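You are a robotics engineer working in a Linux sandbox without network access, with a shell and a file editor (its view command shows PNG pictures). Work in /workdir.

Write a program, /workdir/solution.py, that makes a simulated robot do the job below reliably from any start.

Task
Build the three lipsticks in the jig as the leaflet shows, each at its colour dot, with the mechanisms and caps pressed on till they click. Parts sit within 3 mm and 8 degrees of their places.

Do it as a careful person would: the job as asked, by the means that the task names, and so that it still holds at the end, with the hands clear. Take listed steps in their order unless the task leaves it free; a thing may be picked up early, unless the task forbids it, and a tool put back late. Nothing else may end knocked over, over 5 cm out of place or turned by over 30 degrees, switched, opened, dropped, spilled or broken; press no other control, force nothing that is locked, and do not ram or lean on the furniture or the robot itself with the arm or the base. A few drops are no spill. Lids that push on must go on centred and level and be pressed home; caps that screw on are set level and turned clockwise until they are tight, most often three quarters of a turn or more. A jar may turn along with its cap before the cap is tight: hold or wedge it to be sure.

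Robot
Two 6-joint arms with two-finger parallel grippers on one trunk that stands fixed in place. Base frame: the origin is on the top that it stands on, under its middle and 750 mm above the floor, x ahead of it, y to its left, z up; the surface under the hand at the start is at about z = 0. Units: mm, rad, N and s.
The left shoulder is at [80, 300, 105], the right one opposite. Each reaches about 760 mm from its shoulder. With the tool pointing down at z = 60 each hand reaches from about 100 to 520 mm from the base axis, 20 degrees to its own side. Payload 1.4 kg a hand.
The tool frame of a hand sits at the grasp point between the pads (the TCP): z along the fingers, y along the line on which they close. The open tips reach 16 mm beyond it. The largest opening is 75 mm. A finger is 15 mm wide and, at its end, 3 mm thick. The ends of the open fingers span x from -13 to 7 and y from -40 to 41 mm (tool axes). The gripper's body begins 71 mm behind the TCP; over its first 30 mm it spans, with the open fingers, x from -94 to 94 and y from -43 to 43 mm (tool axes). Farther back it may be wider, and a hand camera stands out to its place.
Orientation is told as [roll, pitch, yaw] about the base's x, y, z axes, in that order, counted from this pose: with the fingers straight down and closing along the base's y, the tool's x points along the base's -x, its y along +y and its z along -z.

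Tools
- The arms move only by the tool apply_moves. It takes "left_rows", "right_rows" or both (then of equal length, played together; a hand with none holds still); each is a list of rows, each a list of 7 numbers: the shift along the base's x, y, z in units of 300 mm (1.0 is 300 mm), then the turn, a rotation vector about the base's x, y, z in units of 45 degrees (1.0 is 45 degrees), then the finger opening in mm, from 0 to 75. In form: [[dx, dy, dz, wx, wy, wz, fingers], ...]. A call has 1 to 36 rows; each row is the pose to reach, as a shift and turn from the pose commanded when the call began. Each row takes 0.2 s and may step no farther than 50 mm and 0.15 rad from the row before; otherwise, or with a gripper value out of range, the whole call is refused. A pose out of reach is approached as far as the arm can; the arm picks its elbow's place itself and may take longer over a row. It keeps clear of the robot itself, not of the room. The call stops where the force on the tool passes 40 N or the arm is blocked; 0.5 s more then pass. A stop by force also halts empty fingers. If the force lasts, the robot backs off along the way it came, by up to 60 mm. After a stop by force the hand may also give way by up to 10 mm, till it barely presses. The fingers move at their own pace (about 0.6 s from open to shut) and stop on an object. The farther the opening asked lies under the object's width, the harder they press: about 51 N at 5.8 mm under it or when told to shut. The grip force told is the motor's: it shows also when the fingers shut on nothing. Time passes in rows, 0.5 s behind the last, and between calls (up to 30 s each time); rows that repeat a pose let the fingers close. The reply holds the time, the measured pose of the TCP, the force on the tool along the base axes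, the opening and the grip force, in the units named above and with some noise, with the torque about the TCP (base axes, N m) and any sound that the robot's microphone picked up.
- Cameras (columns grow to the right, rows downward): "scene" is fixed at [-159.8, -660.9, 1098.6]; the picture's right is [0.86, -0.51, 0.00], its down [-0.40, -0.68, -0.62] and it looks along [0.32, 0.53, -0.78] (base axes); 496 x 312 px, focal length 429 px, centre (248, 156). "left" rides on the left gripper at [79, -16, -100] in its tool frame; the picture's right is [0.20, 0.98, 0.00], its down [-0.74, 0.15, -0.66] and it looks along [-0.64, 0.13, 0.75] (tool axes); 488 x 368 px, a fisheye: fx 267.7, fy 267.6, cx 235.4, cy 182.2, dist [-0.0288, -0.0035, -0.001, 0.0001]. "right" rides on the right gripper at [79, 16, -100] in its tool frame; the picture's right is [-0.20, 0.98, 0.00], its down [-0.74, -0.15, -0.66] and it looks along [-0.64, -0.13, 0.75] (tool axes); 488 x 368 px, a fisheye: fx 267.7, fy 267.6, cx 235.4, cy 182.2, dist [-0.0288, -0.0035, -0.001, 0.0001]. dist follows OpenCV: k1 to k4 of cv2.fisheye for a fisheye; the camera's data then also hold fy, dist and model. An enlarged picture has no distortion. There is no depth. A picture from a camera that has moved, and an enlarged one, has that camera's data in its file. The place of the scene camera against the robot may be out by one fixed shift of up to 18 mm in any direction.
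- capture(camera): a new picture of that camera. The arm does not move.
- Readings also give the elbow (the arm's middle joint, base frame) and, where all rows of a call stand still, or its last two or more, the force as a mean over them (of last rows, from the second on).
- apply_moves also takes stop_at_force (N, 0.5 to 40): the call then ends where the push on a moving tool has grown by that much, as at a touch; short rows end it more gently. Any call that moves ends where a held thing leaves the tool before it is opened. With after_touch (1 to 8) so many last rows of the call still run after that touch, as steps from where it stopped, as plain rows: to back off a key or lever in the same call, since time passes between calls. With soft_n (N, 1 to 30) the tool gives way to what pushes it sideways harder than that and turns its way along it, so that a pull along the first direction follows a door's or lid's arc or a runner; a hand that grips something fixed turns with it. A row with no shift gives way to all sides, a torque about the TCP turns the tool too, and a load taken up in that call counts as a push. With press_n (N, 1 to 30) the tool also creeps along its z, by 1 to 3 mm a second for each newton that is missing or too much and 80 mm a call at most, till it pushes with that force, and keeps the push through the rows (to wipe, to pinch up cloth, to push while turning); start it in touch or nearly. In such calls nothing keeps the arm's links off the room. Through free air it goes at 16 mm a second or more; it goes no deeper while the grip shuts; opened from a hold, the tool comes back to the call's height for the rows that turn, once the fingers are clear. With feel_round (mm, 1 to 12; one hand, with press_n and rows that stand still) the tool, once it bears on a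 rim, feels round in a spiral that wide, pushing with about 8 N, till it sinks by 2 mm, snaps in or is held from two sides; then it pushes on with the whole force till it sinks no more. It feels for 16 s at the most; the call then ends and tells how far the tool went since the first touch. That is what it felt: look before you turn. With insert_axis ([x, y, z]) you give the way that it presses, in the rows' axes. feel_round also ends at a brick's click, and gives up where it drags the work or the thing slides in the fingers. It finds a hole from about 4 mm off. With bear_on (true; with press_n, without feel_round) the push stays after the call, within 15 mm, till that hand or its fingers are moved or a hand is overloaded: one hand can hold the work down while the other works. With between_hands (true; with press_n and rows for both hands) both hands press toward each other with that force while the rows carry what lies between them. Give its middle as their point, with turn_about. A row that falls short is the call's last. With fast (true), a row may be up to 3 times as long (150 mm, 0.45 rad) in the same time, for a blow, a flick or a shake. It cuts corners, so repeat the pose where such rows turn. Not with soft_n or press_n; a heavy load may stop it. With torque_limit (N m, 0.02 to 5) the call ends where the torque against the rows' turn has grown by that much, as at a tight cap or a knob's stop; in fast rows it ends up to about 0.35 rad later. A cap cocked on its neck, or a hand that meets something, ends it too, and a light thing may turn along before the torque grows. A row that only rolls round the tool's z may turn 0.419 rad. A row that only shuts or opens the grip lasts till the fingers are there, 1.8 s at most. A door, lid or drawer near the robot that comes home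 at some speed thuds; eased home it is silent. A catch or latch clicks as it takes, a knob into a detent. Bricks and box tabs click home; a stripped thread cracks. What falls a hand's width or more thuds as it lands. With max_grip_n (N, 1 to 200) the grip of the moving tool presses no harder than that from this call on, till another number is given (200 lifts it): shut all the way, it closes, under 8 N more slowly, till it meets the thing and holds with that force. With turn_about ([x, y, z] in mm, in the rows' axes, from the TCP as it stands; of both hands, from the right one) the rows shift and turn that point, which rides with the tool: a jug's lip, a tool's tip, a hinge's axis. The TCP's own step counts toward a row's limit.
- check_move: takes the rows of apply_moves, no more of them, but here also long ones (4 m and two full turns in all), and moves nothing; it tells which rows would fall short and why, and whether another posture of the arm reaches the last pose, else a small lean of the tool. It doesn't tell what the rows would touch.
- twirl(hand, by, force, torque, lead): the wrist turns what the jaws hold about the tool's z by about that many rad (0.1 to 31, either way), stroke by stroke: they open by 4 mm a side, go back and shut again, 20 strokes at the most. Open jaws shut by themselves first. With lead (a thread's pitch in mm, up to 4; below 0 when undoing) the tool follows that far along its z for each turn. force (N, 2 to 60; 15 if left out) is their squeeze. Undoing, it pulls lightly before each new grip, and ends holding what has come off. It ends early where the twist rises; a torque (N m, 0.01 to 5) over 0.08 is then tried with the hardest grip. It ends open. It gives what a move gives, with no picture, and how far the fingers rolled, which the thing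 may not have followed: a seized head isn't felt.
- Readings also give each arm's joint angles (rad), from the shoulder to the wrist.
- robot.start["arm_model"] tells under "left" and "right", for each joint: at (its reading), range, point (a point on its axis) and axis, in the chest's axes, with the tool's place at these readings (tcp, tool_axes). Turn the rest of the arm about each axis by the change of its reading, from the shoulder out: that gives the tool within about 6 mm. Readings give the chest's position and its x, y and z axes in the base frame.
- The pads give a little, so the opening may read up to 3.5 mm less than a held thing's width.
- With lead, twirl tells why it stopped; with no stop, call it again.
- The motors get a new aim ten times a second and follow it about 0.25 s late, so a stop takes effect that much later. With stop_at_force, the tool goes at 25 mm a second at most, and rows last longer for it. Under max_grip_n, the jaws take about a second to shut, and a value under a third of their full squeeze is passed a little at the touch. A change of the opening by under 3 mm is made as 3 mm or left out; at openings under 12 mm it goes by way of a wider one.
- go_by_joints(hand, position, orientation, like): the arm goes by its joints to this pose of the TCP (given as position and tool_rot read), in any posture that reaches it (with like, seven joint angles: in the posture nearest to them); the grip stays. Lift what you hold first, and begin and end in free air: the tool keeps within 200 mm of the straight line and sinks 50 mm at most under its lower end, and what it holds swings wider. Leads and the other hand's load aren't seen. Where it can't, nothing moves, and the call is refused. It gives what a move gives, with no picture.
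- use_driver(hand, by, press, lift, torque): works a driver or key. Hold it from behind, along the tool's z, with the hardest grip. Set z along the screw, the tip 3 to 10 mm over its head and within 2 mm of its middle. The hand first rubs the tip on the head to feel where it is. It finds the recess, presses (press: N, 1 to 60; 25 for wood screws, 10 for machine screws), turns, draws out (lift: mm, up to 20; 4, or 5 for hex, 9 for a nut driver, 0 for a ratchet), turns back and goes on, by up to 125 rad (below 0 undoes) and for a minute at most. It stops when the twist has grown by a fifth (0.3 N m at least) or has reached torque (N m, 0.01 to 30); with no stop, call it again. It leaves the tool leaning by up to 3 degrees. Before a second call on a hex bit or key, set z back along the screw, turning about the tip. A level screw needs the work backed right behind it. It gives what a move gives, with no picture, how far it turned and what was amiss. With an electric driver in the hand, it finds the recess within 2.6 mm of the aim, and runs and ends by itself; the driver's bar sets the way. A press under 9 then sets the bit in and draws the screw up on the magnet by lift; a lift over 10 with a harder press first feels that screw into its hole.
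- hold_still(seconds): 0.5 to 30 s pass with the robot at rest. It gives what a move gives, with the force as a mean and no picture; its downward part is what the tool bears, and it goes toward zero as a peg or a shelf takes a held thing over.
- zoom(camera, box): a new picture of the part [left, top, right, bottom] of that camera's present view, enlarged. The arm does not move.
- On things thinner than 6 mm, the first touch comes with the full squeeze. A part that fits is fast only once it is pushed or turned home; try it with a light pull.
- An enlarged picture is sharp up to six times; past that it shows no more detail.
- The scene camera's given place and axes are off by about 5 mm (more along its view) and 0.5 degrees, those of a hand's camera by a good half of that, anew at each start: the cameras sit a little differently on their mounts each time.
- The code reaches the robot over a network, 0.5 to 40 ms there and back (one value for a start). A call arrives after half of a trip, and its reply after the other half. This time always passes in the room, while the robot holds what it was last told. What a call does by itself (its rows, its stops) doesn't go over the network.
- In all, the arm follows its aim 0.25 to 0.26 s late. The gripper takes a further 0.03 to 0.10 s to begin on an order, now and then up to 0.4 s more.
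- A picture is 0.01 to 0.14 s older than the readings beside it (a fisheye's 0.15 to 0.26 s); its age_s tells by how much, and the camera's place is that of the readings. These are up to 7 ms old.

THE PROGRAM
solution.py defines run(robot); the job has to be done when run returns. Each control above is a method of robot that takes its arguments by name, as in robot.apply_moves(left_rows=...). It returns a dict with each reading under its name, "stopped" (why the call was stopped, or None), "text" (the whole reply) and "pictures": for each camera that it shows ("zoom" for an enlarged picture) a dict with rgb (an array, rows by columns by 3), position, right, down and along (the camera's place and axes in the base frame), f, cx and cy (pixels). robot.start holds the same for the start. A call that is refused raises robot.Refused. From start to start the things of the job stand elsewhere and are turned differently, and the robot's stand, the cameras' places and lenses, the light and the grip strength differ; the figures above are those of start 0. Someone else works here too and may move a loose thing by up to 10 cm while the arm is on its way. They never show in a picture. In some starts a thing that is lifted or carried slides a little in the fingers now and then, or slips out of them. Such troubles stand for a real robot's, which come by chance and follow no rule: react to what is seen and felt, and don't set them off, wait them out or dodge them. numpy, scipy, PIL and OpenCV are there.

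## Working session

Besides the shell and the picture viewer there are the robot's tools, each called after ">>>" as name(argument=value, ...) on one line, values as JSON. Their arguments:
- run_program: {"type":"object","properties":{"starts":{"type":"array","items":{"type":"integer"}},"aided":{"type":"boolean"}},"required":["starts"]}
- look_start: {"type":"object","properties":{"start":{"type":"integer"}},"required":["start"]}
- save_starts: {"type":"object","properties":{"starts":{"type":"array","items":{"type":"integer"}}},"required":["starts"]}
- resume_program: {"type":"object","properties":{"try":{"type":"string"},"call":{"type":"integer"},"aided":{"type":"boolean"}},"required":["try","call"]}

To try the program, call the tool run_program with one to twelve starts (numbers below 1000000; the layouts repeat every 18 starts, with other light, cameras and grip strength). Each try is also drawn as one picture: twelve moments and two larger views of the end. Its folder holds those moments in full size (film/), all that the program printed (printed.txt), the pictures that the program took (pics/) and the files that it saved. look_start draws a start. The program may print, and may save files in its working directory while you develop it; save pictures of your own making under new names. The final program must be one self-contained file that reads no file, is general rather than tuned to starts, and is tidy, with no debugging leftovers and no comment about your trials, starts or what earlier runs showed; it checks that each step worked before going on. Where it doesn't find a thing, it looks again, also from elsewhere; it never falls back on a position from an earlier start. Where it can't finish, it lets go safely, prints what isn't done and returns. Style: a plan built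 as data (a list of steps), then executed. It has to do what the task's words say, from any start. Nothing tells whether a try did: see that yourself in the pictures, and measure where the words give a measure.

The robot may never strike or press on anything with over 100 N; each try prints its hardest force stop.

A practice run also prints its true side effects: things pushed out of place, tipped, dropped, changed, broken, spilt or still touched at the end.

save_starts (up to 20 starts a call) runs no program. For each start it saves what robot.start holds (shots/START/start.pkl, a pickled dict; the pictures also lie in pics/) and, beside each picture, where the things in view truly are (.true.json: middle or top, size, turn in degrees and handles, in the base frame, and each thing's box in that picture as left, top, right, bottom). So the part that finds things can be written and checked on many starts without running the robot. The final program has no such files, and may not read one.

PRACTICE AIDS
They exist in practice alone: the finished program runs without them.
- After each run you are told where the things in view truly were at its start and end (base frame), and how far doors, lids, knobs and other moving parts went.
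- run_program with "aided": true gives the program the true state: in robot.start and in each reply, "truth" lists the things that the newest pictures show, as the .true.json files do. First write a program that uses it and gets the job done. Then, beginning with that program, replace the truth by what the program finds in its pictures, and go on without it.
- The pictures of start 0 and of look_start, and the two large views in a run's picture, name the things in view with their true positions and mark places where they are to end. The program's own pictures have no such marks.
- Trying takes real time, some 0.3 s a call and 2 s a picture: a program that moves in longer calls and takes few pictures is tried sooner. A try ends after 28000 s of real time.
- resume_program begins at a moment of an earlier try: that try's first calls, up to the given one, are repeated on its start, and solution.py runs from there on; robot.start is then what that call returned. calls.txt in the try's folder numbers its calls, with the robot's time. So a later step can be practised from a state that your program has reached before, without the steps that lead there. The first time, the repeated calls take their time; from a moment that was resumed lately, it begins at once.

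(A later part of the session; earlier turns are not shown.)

```bash
cd /workdir && ls dev dev/src && wc -l dev/src/*.py
```

```text
dev:
__pycache__
ba1.py
ba2.py
ba3.py
ba4.py
cal0.py
cam.py
dbg1.py
det0.py
det1.py
det2.py
det3.py
det4.py
det5.py
det6.py
det7.py
ds.py
fingerfit.py
fit0.py
h.py
jigfit0.py
kin.py
metro.py
metro2.py
mk.py
moved.py
plan0.py
plan1.py
play0.py
play1.py
recal.py
res.py
show.py
slides.py
sol.py
src
src_ctx4
t7.py
tail_go.py
tail_near.py
tail_park.py
tail_rec.py
tail_survey.py

dev/src:
10_geometry.py
20_shapes.py
30_vision.py
35_parts.py
40_arm.py
50_room.py
55_calibration.py
60_search.py
70_handling.py
80_job.py
  173 dev/src/10_geometry.py
  153 dev/src/20_shapes.py
  199 dev/src/30_vision.py
  124 dev/src/35_parts.py
  236 dev/src/40_arm.py
  118 dev/src/50_room.py
   84 dev/src/55_calibration.py
   45 dev/src/60_search.py
  298 dev/src/70_handling.py
  170 dev/src/80_job.py
 1600 total
```

```bash
cd /workdir && cat dev/src/10_*.py dev/src/20_*.py dev/src/30_*.py
```

```text
"""Builds three lipsticks in their jig with two soft arms and their hand cameras.

The arms first calibrate themselves on the jig. Each part is then found, measured, gripped,
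measured again in the fingers and lined up with its seat in one picture before it goes in.
Lengths are in mm, angles in rad and forces in N.
"""
import re
from collections import Counter, namedtuple
from contextlib import suppress
from dataclasses import dataclass, field
from itertools import product

import cv2
import numpy as np
from scipy.optimize import least_squares
from scipy.spatial.transform import Rotation

DEG = np.pi / 180
UP = np.array([0.0, 0.0, 1.0])


class Setback(Exception):
    """A step did not work out; the message tells what was seen or felt."""
    weight = 1


class DeadEnd(Setback):
    """A setback after which another try has little hope."""
    weight = 8


# ---------------------------------------------------------------- geometry

def unit(v):
    return v / (np.linalg.norm(v, axis=-1, keepdims=True) + 1e-12)


def turn(rotation_vector):
    return Rotation.from_rotvec(np.array(rotation_vector, float)).as_matrix()


def rotation_vector(matrix):
    return Rotation.from_matrix(matrix).as_rotvec()


def wrap(angle):
    return (angle + np.pi) % (2 * np.pi) - np.pi


def grid(*axes):
    """All combinations of the values on the axes, one to a row."""
    return np.stack(np.meshgrid(*axes, indexing='ij'), -1).reshape(-1, len(axes)).astype(float)


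def span(reach, step):
    count = int(reach / step + 1e-6)
    return np.arange(-count, count + 1) * step


@dataclass
class Pose:
    """A rigid placement, or an array of them."""
    p: np.ndarray
    R: np.ndarray = field(default_factory=lambda: np.eye(3))

    def __post_init__(self):
        self.p = np.array(self.p, float)

    def __matmul__(self, other):
        return Pose(self.p + (self.R @ other.p[..., None])[..., 0], self.R @ other.R)

    def __getitem__(self, index):
        return Pose(self.p[index], self.R[index])

    def inverse(self):
        back = np.swapaxes(self.R, -1, -2)
        return Pose(-(back @ self.p[..., None])[..., 0], back)

    def outward(self, points):
        return np.asarray(points, float) @ self.R.T + self.p

    def inward(self, points):
        return (np.asarray(points, float) - self.p) @ self.R

    def shifted(self, shift):
        return Pose(self.p + shift, self.R)

    def nudged(self, change):
        """Shifted by change[:3] and turned about its own origin by change[3:]."""
        return Pose(self.p + change[..., :3], turn(change[..., 3:]) @ self.R)

    def change_to(self, other):
        spin = rotation_vector(other.R @ np.swapaxes(self.R, -1, -2))
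        return np.concatenate(np.broadcast_arrays(other.p - self.p, spin), -1)

    @property
    def axis(self):
        return self.R[..., 2]

    @property
    def upright(self):
        return self.axis[2] > 0.9


def joined(*series):
    """One array of poses from single poses and arrays of them."""
    return Pose(np.vstack([poses.p for poses in series]), np.vstack([poses.R.reshape(-1, 3, 3) for poses in series]))


def straight(start, goal, step=30.0):
    """Poses that lead from the start straight to the goal."""
    change = start.change_to(goal)
    count = int(max(np.linalg.norm(change[:3]) / step, np.linalg.norm(change[3:]) / 0.11)) + 1
    return start.nudged(np.linspace(0, change, count + 1)[1:])


def attitude(yaw, tilt):
    """Tool axes for fingers that point down and, by the tilt, toward the heading yaw."""
    yaw, tilt = np.broadcast_arrays(yaw, tilt)
    return (turn(np.multiply.outer(yaw, UP)) @ turn(np.multiply.outer(tilt, [0, -1, 0]))
            @ np.diag([-1.0, 1.0, -1.0]))


class Chain:
    """Kinematics of one arm."""
    JOINTS = [0, 1, 3, 4, 5, 6]

    def __init__(self, model, chest):
        self.home = np.array(model['at'])[self.JOINTS]
        self.limits = np.array(model['range'])[self.JOINTS]
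        self.points = np.array(model['point'])[self.JOINTS] + chest
        self.axes = unit(np.array(model['axis'])[self.JOINTS])
        self.tool = Pose(np.add(model['tcp'], chest),
                         turn(rotation_vector(np.transpose(model['tool_axes']))))
        self.foot = self.points[0, :2]

    def links(self, q):
        """The tool's pose, and each joint's place and axis."""
        link, points, axes = Pose(np.zeros(3)), [], []
        for j, (point, axis) in enumerate(zip(self.points, self.axes)):
            spin = turn(np.multiply.outer(q[..., j] - self.home[j], axis))
            link = link @ Pose(point - spin @ point, spin)
            points.append(link.p + link.R @ point)
            axes.append(link.R @ axis)
        return link @ self.tool, np.stack(points, -2), np.stack(axes, -2)

    def polar(self, point):
        x, y = np.moveaxis(np.asarray(point)[..., :2] - self.foot, -1, 0)
        return np.hypot(x, y), np.arctan2(y, x)

    def solve(self, goal):
        """Joint angles for the goal, limits aside, and whether they meet it."""
        bearing = self.polar(goal.p)[1]
        q = np.tile(self.home, np.shape(bearing) + (1,))
        q[..., 0] += (bearing - self.polar(self.tool.p)[1]) * self.axes[0, 2]
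        scale = np.repeat([1.0, 200.0], 3)
        for _ in range(18):
            tool, points, axes = self.links(q)
            error = tool.change_to(goal) * scale
            if np.abs(error).max() < 0.01:
                break
            rates = np.concatenate([np.cross(axes, tool.p[..., None, :] - points), axes], -1) * scale
            step = np.linalg.solve(rates @ np.swapaxes(rates, -1, -2) + 30 * np.eye(6),
                                   rates @ error[..., None])[..., 0]
            q = q + step / np.maximum(1, np.abs(step).max(-1, keepdims=True) / 0.4)
        return q, np.abs(error).max(-1) < 0.5

    def margin(self, q):
        """How far the joints stay from their limits."""
        return np.minimum(q - self.limits[:, 0], self.limits[:, 1] - q).min(-1)



# ---------------------------------------------------------------- shapes
# An outline is an array of points on edges: their places, then their tangents.

def circle(centre, radius, count):
    angle = 2 * np.pi * (np.arange(count) + 0.5) / count
    cos, sin, zero = np.cos(angle), np.sin(angle), np.zeros(count)
    return np.c_[np.add(centre, radius * np.c_[cos, sin, zero]), -sin, cos, zero]


def line(start, end, count):
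    start, end = np.array(start, float), np.array(end, float)
    share = (np.arange(count)[:, None] + 0.5) / count
    return np.c_[start + share * (end - start), np.tile(unit(end - start), (count, 1))]


def placed(edges, pose):
    return np.c_[pose.outward(edges[:, :3]), edges[:, 3:] @ pose.R.T]


class Turned:
    """A round part: its section as (radius, height), the corners of the section that show as
    rims, and the sides of it that show as silhouettes. The origin is in the middle of its foot."""

    def __init__(self, section, rims, sides):
        self.section, self.rims, self.sides = np.array(section, float), rims, sides
        self.radius, self.height = self.section.max(0)
        self.middle = UP * self.height / 2
        self.rim = self.section[self.section[:, 1] > self.height - 2, 0].max() - 0.9
        self.reach = np.hypot(self.radius, self.height / 2)
        solid = np.zeros((700, 140), np.uint8)
        cv2.fillPoly(solid, [np.round((self.section + [0, 5]) * 10).astype(np.int32)], 1)
        self.solid = cv2.erode(solid, np.ones((3, 3))).astype(bool)

    def contains(self, points):
        column = np.minimum(np.hypot(points[..., 0], points[..., 1]) * 10 + 0.5, 139)
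        return self.solid[np.clip(points[..., 2] * 10 + 50.5, 0, 699).astype(int), column.astype(int)]

    def depth(self, rise):
        """How far the part reaches below its middle when its axis has this upward component."""
        r, z = self.section.T
        return np.max(r * np.sqrt(max(0.0, 1 - rise ** 2)) - (z - self.height / 2) * rise)

    def lying(self, heading):
        """The part's pose when it rests on its side over the origin, with its top toward the heading."""
        dip = min(np.arange(9) * DEG, key=lambda dip: self.depth(-np.sin(dip)))
        R = turn(UP * heading) @ turn([0, 90 * DEG + dip, 0])
        return Pose(UP * self.depth(R[2, 2]) - R @ self.middle, R)

    def outline(self, eye):
        edges = [circle(UP * z, r, int(4 * r) + 12) for r, z in self.section[self.rims]]
        for k in self.sides:
            (r0, z0), (r1, z1) = self.section[k:k + 2]
            level = r0 + (r1 - r0) * (eye[2] - z0) / (z1 - z0)
            if abs(level) < np.hypot(*eye[:2]):
                for side in (-1, 1):
                    angle = np.arctan2(eye[1], eye[0]) + side * np.arccos(level / np.hypot(*eye[:2]))
                    way = np.array([np.cos(angle), np.sin(angle), 0])
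                    edges.append(line(way * r0 + UP * z0, way * r1 + UP * z1, int(abs(z1 - z0) / 1.5) + 1))
        return np.vstack(edges)

    def visible_outline(self, eye):
        edges = self.outline(eye)
        return edges[~blocked(edges[:, :3], eye, Body(self, Pose(np.zeros(3))))]


class Jig:
    """The jig's top, with its origin on the mouth of the middle hole and its dots toward -x."""
    TOP, DEPTH, MOUTH = 19.5, 12.0, 13.3
    HOLES = np.array([[0, 66.0, 0], [0, 0, 0], [0, -66.0, 0]])
    DOTS = HOLES - [25, 0, 0]
    CORNERS = np.array([[-36.0, -112, 0], [28, -112, 0], [28, 112, 0], [-36, 112, 0]])
    middle, reach = np.zeros(3), 120.0

    def contains(self, points):
        x, y, z = np.moveaxis(points, -1, 0)
        return (z < -0.3) & (np.hypot(x, (y + 33) % 66 - 33) > 12.7) & (abs(x + 4) < 32) & (abs(y) < 112)

    def outline(self, eye=None):
        sides = zip(self.CORNERS, np.roll(self.CORNERS, -1, 0))
        return np.vstack([circle(hole, self.MOUTH, 36) for hole in self.HOLES]
                         + [circle(dot, 6.5, 28) for dot in self.DOTS]
                         + [line(a, b, int(np.linalg.norm(b - a) / 3.5)) for a, b in sides])


class Leaflet:
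    """The leaflet that stands behind the jig, with its origin in the middle of its lower edge."""
    CORNERS = np.array([[0, -215.0, 0], [0, 215, 0], [0, 215, 305], [0, -215, 305]])
    USUAL = Pose([205, 0, -Jig.TOP], turn([0, 30 * DEG, 0]))

    def outline(self, eye=None):
        return np.vstack([line(a, b, 50) for a, b in zip(self.CORNERS, np.roll(self.CORNERS, -1, 0))])


class Fingers:
    """The two fingers at an opening, in the tool's frame."""
    BACK = np.array([[5.3, 19.2, -40], [5.0, 7.5, -11.4], [4.6, 3.0, 15.5]])
    FLARE = np.array([[-6.4, 0, 16], [-18.6, 0.1, 2.5], [-47.9, 2.05, -30]])
    TIP = np.array([4.2, 1.5, 17.0])
    PINCH = np.array([-1.0, 0, 16.0])
    middle, reach = np.array([0, 0, -28.0]), 110.0

    def __init__(self, opening):
        self.opening = opening

    def contains(self, points):
        """True within the fingers or the gripper's body, with a margin."""
        x, y, z = np.moveaxis(points, -1, 0)
        out = abs(y) - self.opening / 2
        thick = np.interp(z, [-70, -11, 16], [34, 8.5, 4])
        finger = (z < 17.6) & (x < 6.5) & (x > 0.9 * z - 22) & (out > 0.04 * (16 - z) - 0.9) & (out < thick)
        return finger | ((z < -58) & (x < 12) & (abs(y) < 62))

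    def outline(self, eye=None):
        edges = [line(self.TIP - [0, 0.3, 0], self.TIP + [0, 0.3, 0], 3)]
        for path in (self.BACK, self.FLARE):
            edges += [line(a, b, 20)[2:-2] for a, b in zip(path, path[1:])]
        one = np.vstack(edges) + [0, self.opening / 2, 0, 0, 0, 0]
        return np.vstack([one, one * [1, -1, 1, 1, -1, 1]])


SHAPES = {
    'base': Turned([(0, 0), (11.2, 0), (12, 0.8), (12, 30), (10.8, 30), (10, 29.2), (10, 3), (0, 3)],
                   rims=[2, 3, 4, 5], sides=[2]),
    'weight': Turned([(0, 0), (7.7, 0), (9, 1.35), (9, 10.4), (8, 11.4), (0, 11.4)],
                     rims=[2, 3, 4], sides=[2]),
    'mechanism': Turned([(0, 0), (8.3, 0), (9.75, 1.5), (9.75, 14), (12, 14), (12, 16), (9.7, 16),
                         (9.7, 30.5), (8.4, 32), (8.4, 54), (7.3, 54), (6.5, 53.15), (6.5, 21), (0, 21)],
                        rims=[2, 4, 5, 7, 8, 9, 10, 11], sides=[2]),
    'bullet': Turned([(0, 0), (5.6, 0), (6.3, 0.7), (6.3, 11.2), (5.8, 11.2), (5.8, 32.9), (3.7, 37), (0, 39)],
                     rims=[2, 4, 6], sides=[2, 4, 5]),
    'collar': Turned([(10.75, 0), (12, 0), (12, 9), (10.75, 9), (10.05, 8.25), (10.05, 0.65)],
                     rims=[1, 2, 3, 4, 5], sides=[1]),
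    'cap': Turned([(10, 0), (12, 0), (12, 38.5), (10.5, 40), (0, 40), (0, 38), (10, 38)],
                  rims=[1, 2, 3], sides=[1]),
}
JIG, LEAFLET = Jig(), Leaflet()
TRAY_FLOOR = 4.0
Body = namedtuple('Body', 'shape pose')


def blocked(points, eye, body):
    """Which of the points the body hides from the eye."""
    points, eye = body.pose.inward(points), body.pose.inward(eye)
    way = unit(eye - points)
    nearest = ((body.shape.middle - points) * way).sum(-1)
    hidden = np.linalg.norm(points + way * nearest[:, None] - body.shape.middle, axis=-1) < body.shape.reach
    start = np.maximum(nearest[hidden] - body.shape.reach, 0.5)
    steps = start[:, None] + np.linspace(0, 2 * body.shape.reach, 130)
    rays = points[hidden, None] + way[hidden, None] * steps[..., None]
    hidden[hidden] = body.shape.contains(rays).any(-1)
    return hidden


# ---------------------------------------------------------------- pictures

Fit = namedtuple('Fit', 'pose support count covariance')


def spread(shift, spin, axes=np.eye(3)):
    """Covariance of a pose from standard deviations along and about the given axes."""
    frame = np.kron(np.eye(2), axes)
    return frame @ np.diag(np.r_[np.broadcast_to(shift, 3), np.broadcast_to(spin, 3)] ** 2) @ frame.T


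def sample(image, pixels, method=cv2.INTER_LINEAR):
    """The image's values at (column, row) places of any array shape."""
    flat = np.clip(pixels.reshape(-1, 2) - 0.5, -9, 9999).astype(np.float32)
    padded = np.pad(flat, ((0, -len(flat) % 512), (0, 0))).reshape(-1, 512, 2)
    values = cv2.remap(image, padded, None, method).reshape(padded.shape[0] * 512, -1)
    return values[:len(flat)].reshape(pixels.shape[:-1] + (-1,))


def edge_field(image):
    """Edge direction at each pixel as (cos, sin) of the doubled angle of its normal. The length is
    near 1 on the crest of a clear edge. Also returns the gradient that counts as mere grain."""
    gx, gy = (cv2.Sobel(image, -1, *order) / 8 for order in ((1, 0), (0, 1)))
    xx, yy, xy = (gx * gx).sum(-1), (gy * gy).sum(-1), (gx * gy).sum(-1)
    grain = float(max(0.004, 2.5 * np.sqrt(np.percentile((xx + yy)[xx + yy > 0], 35))))
    crest = cv2.dilate(xx + yy, np.ones((5, 5))) + grain ** 2
    return np.dstack([(xx - yy) / crest, 2 * xy / crest]), grain


def doubled(normals):
    return np.stack([normals[..., 0] ** 2 - normals[..., 1] ** 2, 2 * normals[..., 0] * normals[..., 1]], -1)


def displacements(points, origin):
    """How each point moves with each of the six small changes of a pose about origin."""
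    swing = np.cross(np.eye(3), (points - origin)[:, None])
    return np.concatenate([np.broadcast_to(np.eye(3), swing.shape), swing], 1)


def shifts(x, y, z=(0.0,)):
    return np.pad(grid(x, y, z), ((0, 0), (0, 3)))


class Picture:
    """An undistorted picture, the pose of its camera and the bodies that stand before all else."""

    def __init__(self, data, camera, screens=()):
        self.camera, self.screens = camera, list(screens)
        self.f, self.centre = data['f'], np.array([data['cx'], data['cy']])
        self.image = cv2.GaussianBlur(data['rgb'].astype(np.float32) / 255, (0, 0), 0.9)
        self.size = np.array(self.image.shape[1::-1])
        self.field, self.grain = edge_field(self.image)
        self.smooth = {}

    def project(self, points):
        local = self.camera.inward(points)
        return self.centre + self.f * local[..., :2] / np.maximum(local[..., 2:], 1.0)

    def scale(self, point):
        """Pixels to a millimetre at the point."""
        return self.f / max(self.camera.inward(point)[2], 1.0)

    def ground(self, pixels, height):
        """Where the rays of the pixels meet a level plane."""
        rays = np.insert((np.asarray(pixels, float) - self.centre) / self.f, 2, 1.0, -1) @ self.camera.R.T
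        return self.camera.p + rays * (self.camera.p[2] - height) / np.maximum(-rays[..., 2:], 0.35)

    def shows(self, points, others=()):
        pixels = self.project(points)
        seen = ((pixels > 4) & (pixels < self.size - 4)).all(-1)
        for body in [*self.screens, *others]:
            seen[seen] = ~blocked(points[seen], self.camera.p, body)
        return seen

    def colour(self, points):
        return np.median(sample(self.image, self.project(points)), 0)

    def outline(self, bodies, others=()):
        """The edges of the bodies that this picture should show."""
        edges = np.vstack([placed(shape.outline(pose.inward(self.camera.p)), pose) for shape, pose in bodies])
        solid = [body for body in bodies if isinstance(body.shape, (Turned, Jig))]
        return edges[self.shows(edges[:, :3], [*solid, *others])]

    def linearise(self, edges, origin):
        """Pixels and normals of the edges, and how the pixels follow a change of pose about origin."""
        points = edges[:, :3]
        pixels = self.project(points)
        rates = np.stack([(self.project(points + 0.01 * way) - pixels) / 0.01 for way in np.eye(3)], -2)
        along = unit(np.einsum('ni,nij->nj', edges[:, 3:], rates))
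        return pixels, along[:, ::-1] * [1, -1], displacements(points, origin) @ rates

    def probe(self, pixels, normals, reach):
        """Distance along each normal to the likeliest edge, and how clear that edge is (0 to 1)."""
        steps = span(reach + 1, 0.5)
        places = pixels[:, None] + normals[:, None] * steps[:, None]
        values = sample(self.image, places, cv2.INTER_CUBIC)
        slope, steps = np.linalg.norm(values[:, 2:] - values[:, :-2], axis=-1), steps[1:-1]
        left, mid, right = slope[:, :-2], slope[:, 1:-1], slope[:, 2:]
        agree = unit(sample(self.field, places[:, 2:-2])) @ doubled(normals)[..., None]
        clear = (mid >= left) * (mid >= right) * np.clip(2 * agree[..., 0] - 0.8, 0, 1)
        clear = clear * mid ** 2 / (mid ** 2 + self.grain ** 2)
        best = np.argmax(clear * mid ** 0.3 * np.exp(-(steps[1:-1] / reach) ** 2), 1)
        left, mid, right, clear = (a[np.arange(len(pixels)), best] for a in (left, mid, right, clear))
        return steps[best + 1] + 0.25 * (left - right) / np.minimum(left - 2 * mid + right, -1e-9), clear

    def scores(self, edges, origin, changes, step):
        """How well the edges lie on the picture after each of the changes of pose about origin,
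        which are a step apart."""
        blur = float(np.clip(np.round(0.8 * step * self.scale(origin)) / 2, 1.5, 6))
        edges = edges[::max(1, len(edges) // 70)]
        wanted = doubled(self.linearise(edges, origin)[1]).astype(np.float32) / len(edges)
        local = self.camera.inward(edges[:, :3]).astype(np.float32)
        moves = (displacements(edges[:, :3], origin) @ self.camera.R).astype(np.float32)
        if blur not in self.smooth:
            self.smooth[blur] = cv2.GaussianBlur(self.field, (0, 0), blur)
        scores = []
        for some in np.array_split(changes.astype(np.float32), len(changes) // 3000 + 1):
            points = local + np.tensordot(some, moves, (1, 1))
            pixels = self.centre.astype(np.float32) + points[..., :2] * (self.f / np.maximum(points[..., 2:], 1))
            scores.append(np.tensordot(sample(self.smooth[blur], pixels), wanted))
        return np.concatenate(scores)

    def fit(self, bodies, prior, others=(), changes=None, step=1.5):
        """Moves the bodies as one onto the picture's edges. The pose is that of the first body and
        prior is its covariance. The changes are searched first, and the best may be a step off.
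        Support is the share of the edges that the picture bears out."""
        expected = pose = bodies[0].pose
        riders = [Body(shape, expected.inverse() @ own) for shape, own in bodies]
        stiffness, scale = np.linalg.inv(prior), self.scale(pose.p)
        sharpness = max(0.4, 0.06 * scale)

        def edges_at(where):
            return self.outline([Body(shape, where @ own) for shape, own in riders], others)

        edges = edges_at(pose)
        if changes is not None and len(edges) >= 12:
            pose = pose.nudged(changes[np.argmax(self.scores(edges, pose.p, changes, step))])
            edges = edges_at(pose)
        if len(edges) < 12:
            return Fit(expected, 0.0, len(edges), prior)
        own = placed(edges, pose.inverse())
        worth = min(1.0, 60 / len(edges)) / sharpness ** 2
        for reach in np.geomspace(max(4.0, step * scale), 3.75 * sharpness, 6):
            pixels, normals, rates = self.linearise(placed(own, pose), pose.p)
            offset, clear = self.probe(pixels, normals, reach)
            rates = (rates @ normals[..., None])[..., 0]
            change, pull = np.zeros(6), stiffness @ pose.change_to(expected)
            for _ in range(4):
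                miss = offset - rates @ change
                weight = worth * clear / (1 + (miss / (0.35 * reach)) ** 2)
                information = stiffness + rates.T @ (rates * weight[:, None])
                change = np.linalg.solve(information, pull + rates.T @ (weight * offset))
            pose = pose.nudged(change)
        support = float(np.mean(clear * np.exp(-(miss / (3 * sharpness)) ** 2)))
        return Fit(pose, support, len(edges), np.linalg.inv(information))

    def from_above(self, height, step):
        """The edge field of a level plane as seen from above, and the place of each of its cells."""
        corners = self.ground(grid([0, self.size[0]], [0, self.size[1]]), height)
        low = np.maximum(corners.min(0)[:2], [-50, -750])
        high = np.maximum(np.minimum(corners.max(0)[:2], [620, 750]), low + 10 * step)
        x, y = np.meshgrid(np.arange(low[0], high[0], step), np.arange(low[1], high[1], step))
        places = np.dstack([x, y, np.full_like(x, height)])
        pixels = self.project(places)
        inside = ((pixels > 2) & (pixels < self.size - 2)).all(-1)
        top = sample(self.image, np.clip(pixels, 1, self.size - 1))
        return edge_field(top)[0] * inside[..., None].astype(np.float32), places


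def match(top_field, edges, step):
    """How well flat edges, given about their origin, meet the field at each of its cells."""
    cells = np.round(edges[:, :2] / step).astype(int)
    half = np.abs(cells).max(0)
    kernel = np.zeros((2 * half[1] + 1, 2 * half[0] + 1, 2), np.float32)
    np.add.at(kernel, (cells[:, 1] + half[1], cells[:, 0] + half[0]), -doubled(edges[:, 3:5]) / len(edges))
    return sum(cv2.filter2D(top_field[..., k], -1, kernel[..., k], borderType=cv2.BORDER_CONSTANT) for k in (0, 1))


def peaks(scores, count, apart):
    """Indices of the highest local maxima."""
    rows, columns = np.nonzero(scores >= cv2.dilate(scores, np.ones((apart, apart))))
    order = np.argsort(-scores[rows, columns])[:count]
    return list(zip(rows[order], columns[order]))


def find_jig(picture):
    """Searches a whole picture, whose camera may be some degrees off, for the jig."""
    step, guesses = 2.0, []
    top_field, places = picture.from_above(JIG.TOP, step)
    top_field = cv2.GaussianBlur(top_field, (0, 0), 1.2)
    for yaw, size in grid(span(24, 4) * DEG, 1 + span(0.12, 0.04)):
        spin = turn(UP * yaw)
        scores = match(top_field, np.c_[JIG.outline()[:, :3] @ spin.T * size, JIG.outline()[:, 3:] @ spin.T], step)
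        for cell in peaks(scores, 2, 15):
            place = picture.camera.p + (places[cell] - picture.camera.p) / size
            guesses.append((scores[cell], Pose(place, spin)))
    guesses.sort(key=lambda guess: -guess[0])
    fits = [picture.fit([Body(JIG, pose)], spread(20.0, 5 * DEG), step=7.0) for _, pose in guesses[:8]]
    return max(fits, key=lambda fit: fit.support * min(1, fit.count / 250))
```

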